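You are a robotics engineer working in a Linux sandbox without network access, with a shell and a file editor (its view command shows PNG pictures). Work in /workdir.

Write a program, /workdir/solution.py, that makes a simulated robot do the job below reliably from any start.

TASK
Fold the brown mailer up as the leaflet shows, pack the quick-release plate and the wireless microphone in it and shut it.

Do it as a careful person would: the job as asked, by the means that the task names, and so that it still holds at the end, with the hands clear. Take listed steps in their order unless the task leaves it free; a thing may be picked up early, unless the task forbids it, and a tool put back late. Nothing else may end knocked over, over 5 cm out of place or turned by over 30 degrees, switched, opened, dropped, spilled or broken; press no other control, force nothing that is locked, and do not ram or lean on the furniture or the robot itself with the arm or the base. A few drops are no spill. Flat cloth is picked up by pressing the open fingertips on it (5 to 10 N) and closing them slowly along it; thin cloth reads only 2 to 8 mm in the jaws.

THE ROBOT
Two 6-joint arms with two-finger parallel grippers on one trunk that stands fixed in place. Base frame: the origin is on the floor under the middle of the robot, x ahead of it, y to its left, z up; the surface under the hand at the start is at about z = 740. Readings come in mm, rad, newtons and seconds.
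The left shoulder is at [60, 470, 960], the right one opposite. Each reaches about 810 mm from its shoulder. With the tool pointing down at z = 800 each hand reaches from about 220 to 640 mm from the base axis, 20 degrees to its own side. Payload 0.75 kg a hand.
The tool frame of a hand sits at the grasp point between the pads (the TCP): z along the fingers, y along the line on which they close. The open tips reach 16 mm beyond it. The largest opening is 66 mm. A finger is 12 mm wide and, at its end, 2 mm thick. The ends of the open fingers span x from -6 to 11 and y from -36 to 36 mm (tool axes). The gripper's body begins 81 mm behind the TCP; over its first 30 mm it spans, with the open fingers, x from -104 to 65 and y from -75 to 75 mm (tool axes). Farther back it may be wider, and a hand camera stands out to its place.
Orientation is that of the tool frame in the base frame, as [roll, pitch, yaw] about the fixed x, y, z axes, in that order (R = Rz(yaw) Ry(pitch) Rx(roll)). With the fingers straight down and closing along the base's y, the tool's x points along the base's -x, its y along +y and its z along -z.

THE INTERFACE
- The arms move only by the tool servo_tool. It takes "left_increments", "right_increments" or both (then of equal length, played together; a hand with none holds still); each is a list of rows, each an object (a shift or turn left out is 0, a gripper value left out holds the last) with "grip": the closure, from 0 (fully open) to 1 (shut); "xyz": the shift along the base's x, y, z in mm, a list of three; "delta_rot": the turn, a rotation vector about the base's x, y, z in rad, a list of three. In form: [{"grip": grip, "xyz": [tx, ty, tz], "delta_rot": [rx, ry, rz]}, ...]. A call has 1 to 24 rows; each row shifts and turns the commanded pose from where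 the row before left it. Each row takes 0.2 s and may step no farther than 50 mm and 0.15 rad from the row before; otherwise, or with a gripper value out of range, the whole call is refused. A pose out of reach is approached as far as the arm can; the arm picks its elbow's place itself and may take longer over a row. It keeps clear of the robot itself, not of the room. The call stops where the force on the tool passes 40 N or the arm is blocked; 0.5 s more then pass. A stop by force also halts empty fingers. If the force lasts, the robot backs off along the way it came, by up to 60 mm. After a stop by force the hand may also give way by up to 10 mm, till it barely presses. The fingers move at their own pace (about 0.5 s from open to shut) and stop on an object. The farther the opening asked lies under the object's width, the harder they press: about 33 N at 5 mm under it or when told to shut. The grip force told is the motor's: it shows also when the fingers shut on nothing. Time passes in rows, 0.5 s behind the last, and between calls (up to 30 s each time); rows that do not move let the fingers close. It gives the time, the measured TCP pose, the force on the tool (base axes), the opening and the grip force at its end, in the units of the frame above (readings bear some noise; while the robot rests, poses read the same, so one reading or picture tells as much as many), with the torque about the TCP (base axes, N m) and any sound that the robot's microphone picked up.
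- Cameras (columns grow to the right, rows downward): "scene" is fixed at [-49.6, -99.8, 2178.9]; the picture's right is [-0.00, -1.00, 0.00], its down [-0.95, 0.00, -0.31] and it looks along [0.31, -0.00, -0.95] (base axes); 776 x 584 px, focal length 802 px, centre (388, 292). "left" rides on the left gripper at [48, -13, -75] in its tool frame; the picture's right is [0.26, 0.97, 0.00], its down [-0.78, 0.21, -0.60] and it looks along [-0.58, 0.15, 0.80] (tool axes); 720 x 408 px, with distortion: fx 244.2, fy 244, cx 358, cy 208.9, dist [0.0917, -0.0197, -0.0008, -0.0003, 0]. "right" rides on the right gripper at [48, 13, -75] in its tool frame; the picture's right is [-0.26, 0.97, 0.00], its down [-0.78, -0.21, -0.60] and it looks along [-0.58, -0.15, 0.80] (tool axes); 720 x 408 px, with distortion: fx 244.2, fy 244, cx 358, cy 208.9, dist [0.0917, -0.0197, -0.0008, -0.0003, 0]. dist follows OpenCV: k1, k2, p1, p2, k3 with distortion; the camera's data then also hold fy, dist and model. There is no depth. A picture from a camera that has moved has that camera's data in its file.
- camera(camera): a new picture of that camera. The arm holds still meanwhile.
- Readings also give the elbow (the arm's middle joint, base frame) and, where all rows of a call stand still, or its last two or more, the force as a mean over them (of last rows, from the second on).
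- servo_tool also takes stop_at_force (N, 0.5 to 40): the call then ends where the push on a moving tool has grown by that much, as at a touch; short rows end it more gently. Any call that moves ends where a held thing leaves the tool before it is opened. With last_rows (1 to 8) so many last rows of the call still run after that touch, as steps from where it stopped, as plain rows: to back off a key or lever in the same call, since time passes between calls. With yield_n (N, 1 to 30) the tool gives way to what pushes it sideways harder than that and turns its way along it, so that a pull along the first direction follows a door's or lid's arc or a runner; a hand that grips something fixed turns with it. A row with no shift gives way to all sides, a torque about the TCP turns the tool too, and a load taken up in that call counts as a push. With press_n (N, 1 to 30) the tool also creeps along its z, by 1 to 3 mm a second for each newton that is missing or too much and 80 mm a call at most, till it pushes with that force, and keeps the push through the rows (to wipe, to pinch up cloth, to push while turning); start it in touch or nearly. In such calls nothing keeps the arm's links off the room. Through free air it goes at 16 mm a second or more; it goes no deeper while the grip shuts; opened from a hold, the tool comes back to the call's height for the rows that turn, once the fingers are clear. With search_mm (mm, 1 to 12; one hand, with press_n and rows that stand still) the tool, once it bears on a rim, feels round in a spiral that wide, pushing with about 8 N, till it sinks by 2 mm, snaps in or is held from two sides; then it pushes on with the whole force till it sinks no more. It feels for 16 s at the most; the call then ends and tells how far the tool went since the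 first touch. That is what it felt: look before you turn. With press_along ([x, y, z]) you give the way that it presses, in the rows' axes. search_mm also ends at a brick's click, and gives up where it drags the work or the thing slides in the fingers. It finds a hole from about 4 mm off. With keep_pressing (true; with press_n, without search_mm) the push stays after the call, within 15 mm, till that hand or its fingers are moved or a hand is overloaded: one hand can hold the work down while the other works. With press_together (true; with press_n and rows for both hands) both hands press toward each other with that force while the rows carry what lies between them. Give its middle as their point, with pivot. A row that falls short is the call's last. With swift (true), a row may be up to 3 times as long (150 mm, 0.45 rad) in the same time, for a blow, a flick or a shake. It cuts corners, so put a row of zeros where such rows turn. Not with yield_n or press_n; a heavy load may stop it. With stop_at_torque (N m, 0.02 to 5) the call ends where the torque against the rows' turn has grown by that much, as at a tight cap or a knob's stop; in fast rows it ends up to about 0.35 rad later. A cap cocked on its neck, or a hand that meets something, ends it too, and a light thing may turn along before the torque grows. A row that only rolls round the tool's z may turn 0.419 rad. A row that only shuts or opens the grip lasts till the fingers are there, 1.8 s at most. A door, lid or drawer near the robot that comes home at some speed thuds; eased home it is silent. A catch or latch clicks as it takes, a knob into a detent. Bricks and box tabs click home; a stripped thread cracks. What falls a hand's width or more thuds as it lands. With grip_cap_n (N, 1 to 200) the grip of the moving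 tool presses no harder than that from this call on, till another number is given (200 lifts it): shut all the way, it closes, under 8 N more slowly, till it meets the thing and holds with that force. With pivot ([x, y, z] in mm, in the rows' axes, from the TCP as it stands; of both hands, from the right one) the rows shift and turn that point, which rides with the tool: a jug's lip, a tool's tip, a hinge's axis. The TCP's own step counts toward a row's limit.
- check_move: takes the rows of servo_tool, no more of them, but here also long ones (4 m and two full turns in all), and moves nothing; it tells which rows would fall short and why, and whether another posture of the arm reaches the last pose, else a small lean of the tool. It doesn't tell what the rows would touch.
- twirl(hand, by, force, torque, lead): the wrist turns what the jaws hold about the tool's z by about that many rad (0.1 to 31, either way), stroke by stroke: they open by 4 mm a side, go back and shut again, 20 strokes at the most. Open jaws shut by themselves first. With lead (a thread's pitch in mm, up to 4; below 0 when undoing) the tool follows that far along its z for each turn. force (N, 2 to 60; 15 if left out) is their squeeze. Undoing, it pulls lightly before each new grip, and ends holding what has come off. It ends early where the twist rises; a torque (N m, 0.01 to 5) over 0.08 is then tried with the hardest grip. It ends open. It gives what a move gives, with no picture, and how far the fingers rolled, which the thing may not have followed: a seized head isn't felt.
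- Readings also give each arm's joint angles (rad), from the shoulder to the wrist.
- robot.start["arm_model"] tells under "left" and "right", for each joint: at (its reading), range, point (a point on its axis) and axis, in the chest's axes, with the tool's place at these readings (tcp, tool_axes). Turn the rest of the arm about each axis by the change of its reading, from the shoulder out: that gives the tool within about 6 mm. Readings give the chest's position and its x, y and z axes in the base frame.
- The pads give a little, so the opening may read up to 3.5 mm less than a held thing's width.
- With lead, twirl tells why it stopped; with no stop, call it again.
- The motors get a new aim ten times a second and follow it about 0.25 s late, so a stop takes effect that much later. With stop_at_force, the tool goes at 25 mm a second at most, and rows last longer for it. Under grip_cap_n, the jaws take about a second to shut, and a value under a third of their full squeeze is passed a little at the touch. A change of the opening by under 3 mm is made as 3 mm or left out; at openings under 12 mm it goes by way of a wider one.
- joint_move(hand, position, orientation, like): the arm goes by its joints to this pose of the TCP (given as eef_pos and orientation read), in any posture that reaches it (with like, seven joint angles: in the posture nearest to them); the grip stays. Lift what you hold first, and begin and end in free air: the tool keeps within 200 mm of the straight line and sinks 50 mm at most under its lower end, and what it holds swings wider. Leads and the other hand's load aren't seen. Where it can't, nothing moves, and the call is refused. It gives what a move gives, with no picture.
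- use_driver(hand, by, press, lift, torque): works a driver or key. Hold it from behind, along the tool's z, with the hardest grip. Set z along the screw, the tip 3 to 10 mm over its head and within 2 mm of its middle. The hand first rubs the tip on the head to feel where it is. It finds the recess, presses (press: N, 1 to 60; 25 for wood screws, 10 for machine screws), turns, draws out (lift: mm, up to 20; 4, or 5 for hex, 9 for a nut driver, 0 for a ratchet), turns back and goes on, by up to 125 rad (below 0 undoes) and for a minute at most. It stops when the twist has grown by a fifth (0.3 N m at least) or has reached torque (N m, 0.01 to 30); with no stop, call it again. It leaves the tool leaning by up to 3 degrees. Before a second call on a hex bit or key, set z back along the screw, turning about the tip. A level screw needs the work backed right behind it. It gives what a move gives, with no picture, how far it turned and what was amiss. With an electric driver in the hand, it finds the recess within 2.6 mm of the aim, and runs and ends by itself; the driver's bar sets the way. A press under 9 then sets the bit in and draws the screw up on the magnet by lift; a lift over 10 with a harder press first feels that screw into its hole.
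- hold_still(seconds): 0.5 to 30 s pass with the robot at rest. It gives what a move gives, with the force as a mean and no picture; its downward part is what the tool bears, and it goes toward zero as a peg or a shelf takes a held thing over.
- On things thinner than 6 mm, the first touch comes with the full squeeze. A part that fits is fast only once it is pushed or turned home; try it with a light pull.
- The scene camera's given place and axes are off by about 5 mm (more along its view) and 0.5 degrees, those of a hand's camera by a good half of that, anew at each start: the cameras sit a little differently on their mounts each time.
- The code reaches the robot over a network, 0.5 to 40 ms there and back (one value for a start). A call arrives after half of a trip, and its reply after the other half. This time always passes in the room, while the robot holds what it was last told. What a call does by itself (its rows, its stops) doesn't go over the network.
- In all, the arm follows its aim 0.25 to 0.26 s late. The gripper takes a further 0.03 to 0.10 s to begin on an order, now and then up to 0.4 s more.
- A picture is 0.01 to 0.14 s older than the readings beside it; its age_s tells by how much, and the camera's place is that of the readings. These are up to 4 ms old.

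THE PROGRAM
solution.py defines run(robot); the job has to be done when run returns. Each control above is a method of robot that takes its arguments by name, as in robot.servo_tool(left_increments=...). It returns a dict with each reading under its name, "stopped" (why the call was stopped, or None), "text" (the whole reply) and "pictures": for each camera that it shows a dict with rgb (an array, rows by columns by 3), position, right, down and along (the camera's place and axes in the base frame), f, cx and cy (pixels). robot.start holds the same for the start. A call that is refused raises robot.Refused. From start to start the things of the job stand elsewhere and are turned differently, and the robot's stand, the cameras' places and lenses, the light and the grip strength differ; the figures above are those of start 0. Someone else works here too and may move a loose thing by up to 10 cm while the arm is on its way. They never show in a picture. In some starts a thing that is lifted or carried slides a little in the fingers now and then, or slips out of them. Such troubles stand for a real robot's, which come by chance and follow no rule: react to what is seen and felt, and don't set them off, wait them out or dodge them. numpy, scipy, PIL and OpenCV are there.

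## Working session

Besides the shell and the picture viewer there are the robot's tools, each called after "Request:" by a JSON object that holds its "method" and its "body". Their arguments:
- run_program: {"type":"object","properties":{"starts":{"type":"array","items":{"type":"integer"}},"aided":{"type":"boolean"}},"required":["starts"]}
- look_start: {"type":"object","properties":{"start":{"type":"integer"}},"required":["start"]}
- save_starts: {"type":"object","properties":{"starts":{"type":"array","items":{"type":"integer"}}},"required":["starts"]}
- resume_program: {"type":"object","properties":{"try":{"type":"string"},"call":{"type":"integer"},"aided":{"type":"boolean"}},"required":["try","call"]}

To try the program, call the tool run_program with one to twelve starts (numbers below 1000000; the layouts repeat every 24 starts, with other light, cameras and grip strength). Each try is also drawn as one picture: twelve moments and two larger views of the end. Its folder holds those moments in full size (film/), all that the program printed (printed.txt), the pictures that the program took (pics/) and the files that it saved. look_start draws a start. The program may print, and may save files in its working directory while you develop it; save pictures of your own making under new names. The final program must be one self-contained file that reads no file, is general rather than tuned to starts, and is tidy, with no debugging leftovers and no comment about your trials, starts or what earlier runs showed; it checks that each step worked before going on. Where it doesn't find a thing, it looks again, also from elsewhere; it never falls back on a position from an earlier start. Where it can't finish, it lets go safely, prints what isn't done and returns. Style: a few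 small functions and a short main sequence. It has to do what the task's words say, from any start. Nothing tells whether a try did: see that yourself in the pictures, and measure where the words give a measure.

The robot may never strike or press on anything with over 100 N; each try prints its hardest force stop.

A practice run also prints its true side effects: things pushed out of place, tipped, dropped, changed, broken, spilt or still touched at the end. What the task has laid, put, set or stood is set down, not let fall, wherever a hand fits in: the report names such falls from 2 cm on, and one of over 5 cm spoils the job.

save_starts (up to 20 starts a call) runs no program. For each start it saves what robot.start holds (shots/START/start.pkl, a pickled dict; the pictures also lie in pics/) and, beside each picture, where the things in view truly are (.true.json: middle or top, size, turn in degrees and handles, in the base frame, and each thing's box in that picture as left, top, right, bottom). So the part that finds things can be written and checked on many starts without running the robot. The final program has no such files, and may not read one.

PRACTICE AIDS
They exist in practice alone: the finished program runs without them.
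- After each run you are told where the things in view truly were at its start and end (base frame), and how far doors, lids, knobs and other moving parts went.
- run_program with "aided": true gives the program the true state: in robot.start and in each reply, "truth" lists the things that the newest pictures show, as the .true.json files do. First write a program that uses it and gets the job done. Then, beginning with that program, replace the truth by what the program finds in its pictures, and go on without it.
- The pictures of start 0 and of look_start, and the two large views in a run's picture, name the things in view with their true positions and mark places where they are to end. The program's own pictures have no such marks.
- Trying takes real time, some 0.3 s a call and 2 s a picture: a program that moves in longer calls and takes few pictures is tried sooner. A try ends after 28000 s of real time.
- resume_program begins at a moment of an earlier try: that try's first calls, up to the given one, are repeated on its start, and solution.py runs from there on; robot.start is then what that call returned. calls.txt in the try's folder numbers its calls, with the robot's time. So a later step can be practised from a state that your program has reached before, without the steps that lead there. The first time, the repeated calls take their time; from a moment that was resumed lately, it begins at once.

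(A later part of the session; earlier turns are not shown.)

```bash
cd /workdir && ls && wc -l src/*.py
```

```text
L.pkl
S.pkl
crop.py
design.py
design2.py
design3.py
dev
ed.py
geo.py
log.txt
maps.py
mk.sh
mkcases.py
mkpar.py
mkvar.py
mock.py
mock2.py
mock3.py
mock4.py
mock5.py
pics
pt.py
r2.py
rolls.py
runs
shots
smoke.py
solution.py
src
start0
t1.py
t10.py
t11.py
t12.py
t13.py
t14.py
t15.py
t16.py
t17.py
t18.py
t19.py
t2.py
t20.py
t21.py
t22.py
t23.py
t24.py
t25.py
t26.py
t27.py
t28.py
t29.py
t3.py
t30.py
t31.py
t32.py
t33.py
t34.py
t35.py
t36.py
t4.py
t5.py
t6.py
t7.py
t8.py
t9.py
tr.py
v
   66 src/a_base.py
  273 src/b_arm.py
  133 src/c_things.py
  323 src/d_see.py
  704 src/e_steps.py
   34 src/f_main.py
   16 src/x_survey.py
 1549 total
```

```bash
cd /workdir && cat src/a_*.py src/b_*.py
```

```text
"""Folds a one-piece card mailer, packs a quick-release plate and a microphone in it and shuts it.

The flat blank serves as the target on which arms and cameras are calibrated. After that a jointed
model of the mailer is fitted to the edges in the pictures, to aim each fold and to check it.
Lengths are in mm and forces in N; folds and tool leans are in degrees, joints and yaws in rad.
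"""
from collections import namedtuple
from contextlib import suppress
from functools import partial
from itertools import accumulate, combinations, product, starmap

import cv2
import numpy as np
from scipy.linalg import block_diag
from scipy.ndimage import gaussian_filter1d
from scipy.optimize import least_squares
from scipy.spatial.transform import Rotation

HANDS = ("left", "right")
SIDE = {"left": 1, "right": -1}
TABLE = 740.0
JAWS = 66.0
X, Y, Z = np.eye(3)
NONE = np.zeros(3)


class Snag(Exception):
    """Something did not go as it should."""


def unit(v):
    return np.asarray(v, float) / np.linalg.norm(v, axis=-1, keepdims=True)


def cos(degrees):
    return np.cos(np.radians(degrees))


def sin(degrees):
    return np.sin(np.radians(degrees))


def blend(a, b, t):
    return a + (b - a) * t


def wrap(angle, period=2 * np.pi):
    return (angle + period / 2) % period - period / 2


def rotation(vector):
    return cv2.Rodrigues(np.asarray(vector, float))[0]


def turn(axis, degrees):
    return rotation(axis * np.radians(degrees))


def turn_between(a, b):
    return Rotation.from_matrix(b @ a.T).as_rotvec()


def tool_axes(pointing, closing):
    z = unit(pointing)
    y = unit(closing - z * (closing @ z))
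    return np.c_[np.cross(y, z), y, z]


# ---------------------------------------------------------------- arms

Pose = namedtuple("Pose", "place axes gap push", defaults=(JAWS, NONE))

JOINTS = [0, 1, 3, 4, 5, 6]
WRIST = 200.0
COMPLIANCE = np.array([7, 2.8, 3.3, 10, 11, 10]) * 1e-6
SAG = np.array([0, 2.8, 1.4, 0, 0, 0]) * 1e-3
FRICTION = np.array([3.7, 2.6, 3.2, 3.5, 5, 3.5]) * 1e-3
MASSES = np.array([0, 0.8, 0.35, 0.4, 0.1, 0.85])
ZEROS, FLEX, SHIFT, LEAN, LENS_SHIFT, LENS_TURN = (slice(*s) for s in ((0, 6), (6, 10), (10, 13), (13, 15), (15, 18), (18, 21)))


def read_pose(reply, hand):
    return np.array(reply[hand + "_eef_pos"]), Rotation.from_euler("xyz", reply[hand + "_orientation"]).as_matrix()


def camera_axes(picture):
    return np.c_[picture["right"], picture["down"], picture["along"]]


def between(a, b, t):
    axes = rotation(t * turn_between(a.axes, b.axes)) @ a.axes
    return Pose(blend(a.place, b.place, t), axes, blend(a.gap, b.gap, t), blend(a.push, b.push, t))


def gravity_torques(points, axes, tool):
    centres = np.r_[(points[:5] + points[1:]) / 2, [points[4] + tool @ [-15, 0, 110]]]
    moments = np.cumsum((MASSES[:, None] * centres)[::-1], axis=0)[::-1]
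    levers = moments - np.cumsum(MASSES[::-1])[::-1, None] * points
    return 9.81e-3 * (axes[:, 1] * levers[:, 0] - axes[:, 0] * levers[:, 1])


class Arm:
    """One arm: its kinematics as read, its calibrated errors and what it was last told."""

    sizes = np.repeat([0.04, 0.004, 0.015, 6, 0.01, 3, 0.005], [6, 2, 2, 3, 2, 3, 3])

    def __init__(self, hand, start):
        model, chest = start["arm_model"][hand], np.array(start["chest position"])
        self.zero, axes, points, self.limits = (np.array(model[key])[JOINTS] for key in ("at", "axis", "point", "range"))
        self.axes, self.points = unit(axes), points + chest
        self.tool = np.array(model["tcp"]) + chest, Rotation.from_matrix(np.array(model["tool_axes"]).T).as_matrix()
        self.twists = np.zeros((6, 4, 4))
        self.twists[:, :3, :3] = np.cross(np.eye(3), self.axes[:, None])
        self.twists[:, :3, 3] = np.cross(self.points, self.axes)
        self.told = place, tool = read_pose(start, hand)
        picture = start["pictures"][hand]
        self.lens = (picture["position"] - place) @ tool, tool.T @ camera_axes(picture)
        self.errors = np.zeros(len(self.sizes))
        self.rise = 0.0
        self.rest_at(np.array(start[hand + "_joint angles"])[JOINTS], JAWS)

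    def rest_at(self, q, gap, way=0):
        self.q = self.bent = q
        self.way = np.zeros(6) + way
        self.goal = Pose(*self.tool_pose(q), gap)

    def forward(self, q):
        """The tool's place and axes and the joints' points and axes, as the motors tell them."""
        a = (q - self.zero)[:, None, None]
        steps = np.eye(4) + np.sin(a) * self.twists + (1 - np.cos(a)) * (self.twists @ self.twists)
        links = np.array(list(accumulate(steps, np.matmul)))
        turns, shifts = links[:, :3, :3], links[:, :3, 3]
        points = np.einsum("nij,nj->ni", turns, self.points) + shifts
        return turns[5] @ self.tool[0] + shifts[5], turns[5] @ self.tool[1], points, np.einsum("nij,nj->ni", turns, self.axes)

    def inverse(self, place, tool, q):
        """The readings nearest to q for a pose as read, and by how much they miss it."""
        for _ in range(60):
            p, r, points, axes = self.forward(q)
            miss = np.r_[place - p, WRIST * turn_between(r, tool)]
            if np.abs(miss).max() < 0.02:
                break
            jacobian = np.c_[np.cross(axes, p - points), WRIST * axes]
            step = np.linalg.solve(jacobian @ jacobian.T + 25 * np.eye(6), jacobian @ miss)
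            q = np.clip(q + step * min(1, 0.4 / np.abs(step).max()), *self.limits.T)
        return q, np.abs(miss).max()

    def corrected(self, q, errors):
        _, tool, points, axes = self.forward(q)
        flex = errors[FLEX] * gravity_torques(points, axes, tool)[1:5]
        place, tool, points, _ = self.forward(q + errors[ZEROS] + np.r_[0, flex, 0])
        lean = rotation(np.r_[errors[LEAN], 0])
        return lean @ (place - points[1]) + points[1] + errors[SHIFT], lean @ tool

    def tool_pose(self, q):
        place, tool = self.corrected(q, self.errors)
        return place - self.rise * Z, tool

    def camera_pose(self, q, errors):
        place, tool = self.corrected(q, errors)
        return place + tool @ (self.lens[0] + errors[LENS_SHIFT]), tool @ rotation(errors[LENS_TURN]) @ self.lens[1]

    def solve(self, pose, q):
        """The readings nearest to q at which the tool truly has this pose, and by how much they miss it."""
        for _ in range(3):
            (place, tool), (p, r, _, _) = self.tool_pose(q), self.forward(q)
            q, miss = self.inverse(p + pose.place - place, pose.axes @ tool.T @ r, q)
        return q, miss

    def loads(self, q):
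        _, tool, points, axes = self.forward(q)
        return np.r_[1, gravity_torques(points, axes, tool)[1:3], 1, 1, 1]

    def command(self, pose):
        """The joint command that reaches the pose and pushes as asked, in spite of sag and friction."""
        self.goal, self.q = pose, self.solve(pose, self.q)[0]
        place, tool, points, axes = self.forward(self.q)
        bent = self.q + COMPLIANCE * (np.cross(axes, place + 12 * tool[:, 2] - points) @ pose.push)
        self.way, self.bent = np.clip(self.way + (bent - self.bent) / 0.002, -1, 1), bent
        return bent + (self.way * FRICTION - SAG) * self.loads(self.q)

    def row(self, command, gap):
        place, tool = self.forward(command)[:2]
        shift, spin = place - self.told[0], turn_between(self.told[1], tool)
        shift, spin = shift / max(1, np.linalg.norm(shift) / 49), spin / max(1, np.linalg.norm(spin) / 0.149)
        self.told = self.told[0] + shift, rotation(spin) @ self.told[1]
        return {"xyz": shift.tolist(), "delta_rot": spin.tolist(), "grip": float(np.clip(1 - gap / JAWS, 0, 1))}

    def rows_to(self, pose, step, squeeze):
        goal, norm = self.goal, np.linalg.norm
        return int(np.ceil(max(1, norm(pose.place - goal.place) / step, norm(turn_between(goal.axes, pose.axes)) / 0.1,
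                               abs(pose.gap - goal.gap) / squeeze, norm(pose.push - goal.push) / 8)))

    def room(self, path, q):
        """How far the joints stay from their limits and from the stretched wrist along a path."""
        least = 0.5
        for (a, b), t in product(zip(path, path[1:]), (1 / 3, 2 / 3, 1)):
            q, miss = self.inverse(*between(a, b, t)[:2], q)
            least = min(least, abs(q[4]) - 0.1, (q - self.limits[:, 0]).min(), (self.limits[:, 1] - q).min())
            if miss > 1:
                return least - 1
        return least

    def posture(self, path):
        """The readings at the first pose of a path that leave most room for the rest of it."""
        seeds = (np.r_[self.q[:3], wrist] for wrist in product((-1.5, 1.5), (1, -1), (-2, 0, 2)))
        found = {tuple(q.round(1)): q for q, miss in (self.solve(path[0], seed) for seed in seeds) if miss < 1}
        if not found:
            raise Snag("a pose is out of reach")
        return max(found.values(), key=lambda q: self.room(path, q) - 0.02 * np.abs(q - self.q).sum())


def standby(hand, pose):
    """The pose with the wrist drawn back to where the tool may swing freely."""
    return Pose(np.array([340, 340 * SIDE[hand], 1090]) + WRIST * pose.axes[:, 2], pose.axes, pose.gap)


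class Rig:
    """Moves both arms. Paths are given as {hand: [Pose, ...]}."""

    def __init__(self, robot):
        self.robot, self.reply = robot, robot.start
        self.arms = {hand: Arm(hand, robot.start) for hand in HANDS}
        self.post = Post(robot.start["pictures"]["scene"])
        self.working, self.heard, self.certainty = set(), "", None

    def reading(self, hand):
        return self.arms[hand].inverse(*read_pose(self.reply, hand), np.array(self.reply[hand + "_joint angles"])[JOINTS])[0]

    def offset(self, hand):
        """How far the tool stands from where it should be."""
        arm = self.arms[hand]
        return arm.tool_pose(self.reading(hand))[0] - arm.goal.place

    def width(self, hand):
        return self.reply[hand + "_width"]

    def take_in(self, reply):
        """Keeps the readings of a move and returns why it ended early, if it did."""
        self.reply = reply
        self.heard += reply.get("heard") or ""
        return reply.get("stopped") or next((key for key in reply if "reach" in key), None)

    def halt(self, reason):
        for hand, arm in self.arms.items():
            arm.told = read_pose(self.reply, hand)
            arm.rest_at(self.reading(hand), arm.goal.gap)
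        raise Snag(reason)

    def order(self, hand, command):
        arm = self.arms[hand]
        place, tool = arm.forward(command)[:2]
        stop = self.take_in(self.robot.joint_move(hand=hand, position=place.tolist(), like=np.insert(command, 2, 0).tolist(),
                                                  orientation=Rotation.from_matrix(tool).as_euler("xyz").tolist()))
        arm.told = place, tool
        if stop:
            self.halt(stop)

    def swing(self, hand, q, halvings=2):
        """Goes by the joints, in halves if the whole way is refused."""
        arm = self.arms[hand]
        try:
            self.order(hand, q)
        except self.robot.Refused as refusal:
            if not halvings:
                raise Snag(f"the {hand} arm finds no way") from refusal
            self.swing(hand, (arm.q + q) / 2, halvings - 1)
            self.swing(hand, q, halvings - 1)
        else:
            arm.rest_at(q, arm.goal.gap, np.sign(q - arm.q))

    def move(self, paths, step=12, squeeze=JAWS, cap=None):
        """Leads the hands along their paths together, by at most `step` and `squeeze` mm a row."""
        rows = {hand: [] for hand in paths}
        for poses in zip(*paths.values()):
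            count = max(self.arms[hand].rows_to(pose, step, squeeze) for hand, pose in zip(paths, poses))
            for hand, pose in zip(paths, poses):
                arm = self.arms[hand]
                steps = [between(arm.goal, pose, (k + 1) / count) for k in range(count)]
                rows[hand] += [(arm.command(p), p.gap) for p in steps]
        while any(rows.values()):
            done = self.play({hand: part[:24] for hand, part in rows.items()}, {"grip_cap_n": cap} if cap else {})
            rows = {hand: part[done:] for hand, part in rows.items()}

    def play(self, rows, options):
        """Sends one call and returns how many of its rows were run."""
        increments = {hand + "_increments": [self.arms[hand].row(*row) for row in part] for hand, part in rows.items()}
        stop = self.take_in(self.robot.servo_tool(**increments, **options))
        if not stop:
            return 24
        if "left the tool" not in stop:
            self.halt(stop)
        done = int(stop.split("row ")[1].split()[0].strip(":"))
        with suppress(self.robot.Refused):
            for hand, part in rows.items():
                self.order(hand, part[done - 1][0])
            return done
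        self.halt(stop)

    def enter(self, paths):
        """Brings hands from standby to the first poses of their paths."""
        for hand, path in paths.items():
            self.swing(hand, self.arms[hand].posture([standby(hand, path[0])] + path))
        self.working.update(paths)
        self.move({hand: path[:1] for hand, path in paths.items()}, step=40)

    def rest(self, hands=HANDS):
        ends = {hand: standby(hand, self.arms[hand].goal) for hand in HANDS if hand in hands}
        self.move({hand: [end, end._replace(gap=JAWS)] for hand, end in ends.items()}, step=40)
        self.working -= set(ends)

    def withdraw(self):
        """Lets go and draws the working hands back to standby, in several goes if they are caught."""
        for _, hand in product(range(3), HANDS):
            if hand in self.working:
                place, axes = self.arms[hand].goal[:2]
                loose = Pose(place, axes, min(JAWS, self.width(hand) + 20))
                with suppress(Snag):
                    self.move({hand: [loose, loose, loose._replace(place=place - 60 * axes[:, 2] + 40 * Z)]}, step=16, cap=200)
                    self.rest(hand)

    def pinch(self, paths):
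        """Shuts the jaws at the given poses and makes sure that card is between them."""
        self.move({hand: 3 * path for hand, path in paths.items()}, squeeze=10)
        if min(map(self.width, paths)) < 0.8:
            raise Snag("the jaws have missed the card")

    def touch(self, paths):
        """Feels for what lies at the ends of the paths, and corrects the arms' heights by it."""
        self.move({hand: path[:-1] for hand, path in paths.items()})
        for _ in range(3):
            self.move({hand: [path[-1]._replace(place=path[-1].place - 3 * Z)] for hand, path in paths.items()}, step=8)
            heights = {hand: np.clip(self.offset(hand)[2] - 3, -4, 4) for hand in paths}
            for hand, height in heights.items():
                arm = self.arms[hand]
                arm.rise += height
                arm.goal = arm.goal._replace(place=arm.goal.place - height * Z)
            if min(heights.values()) > -2:
                return
```

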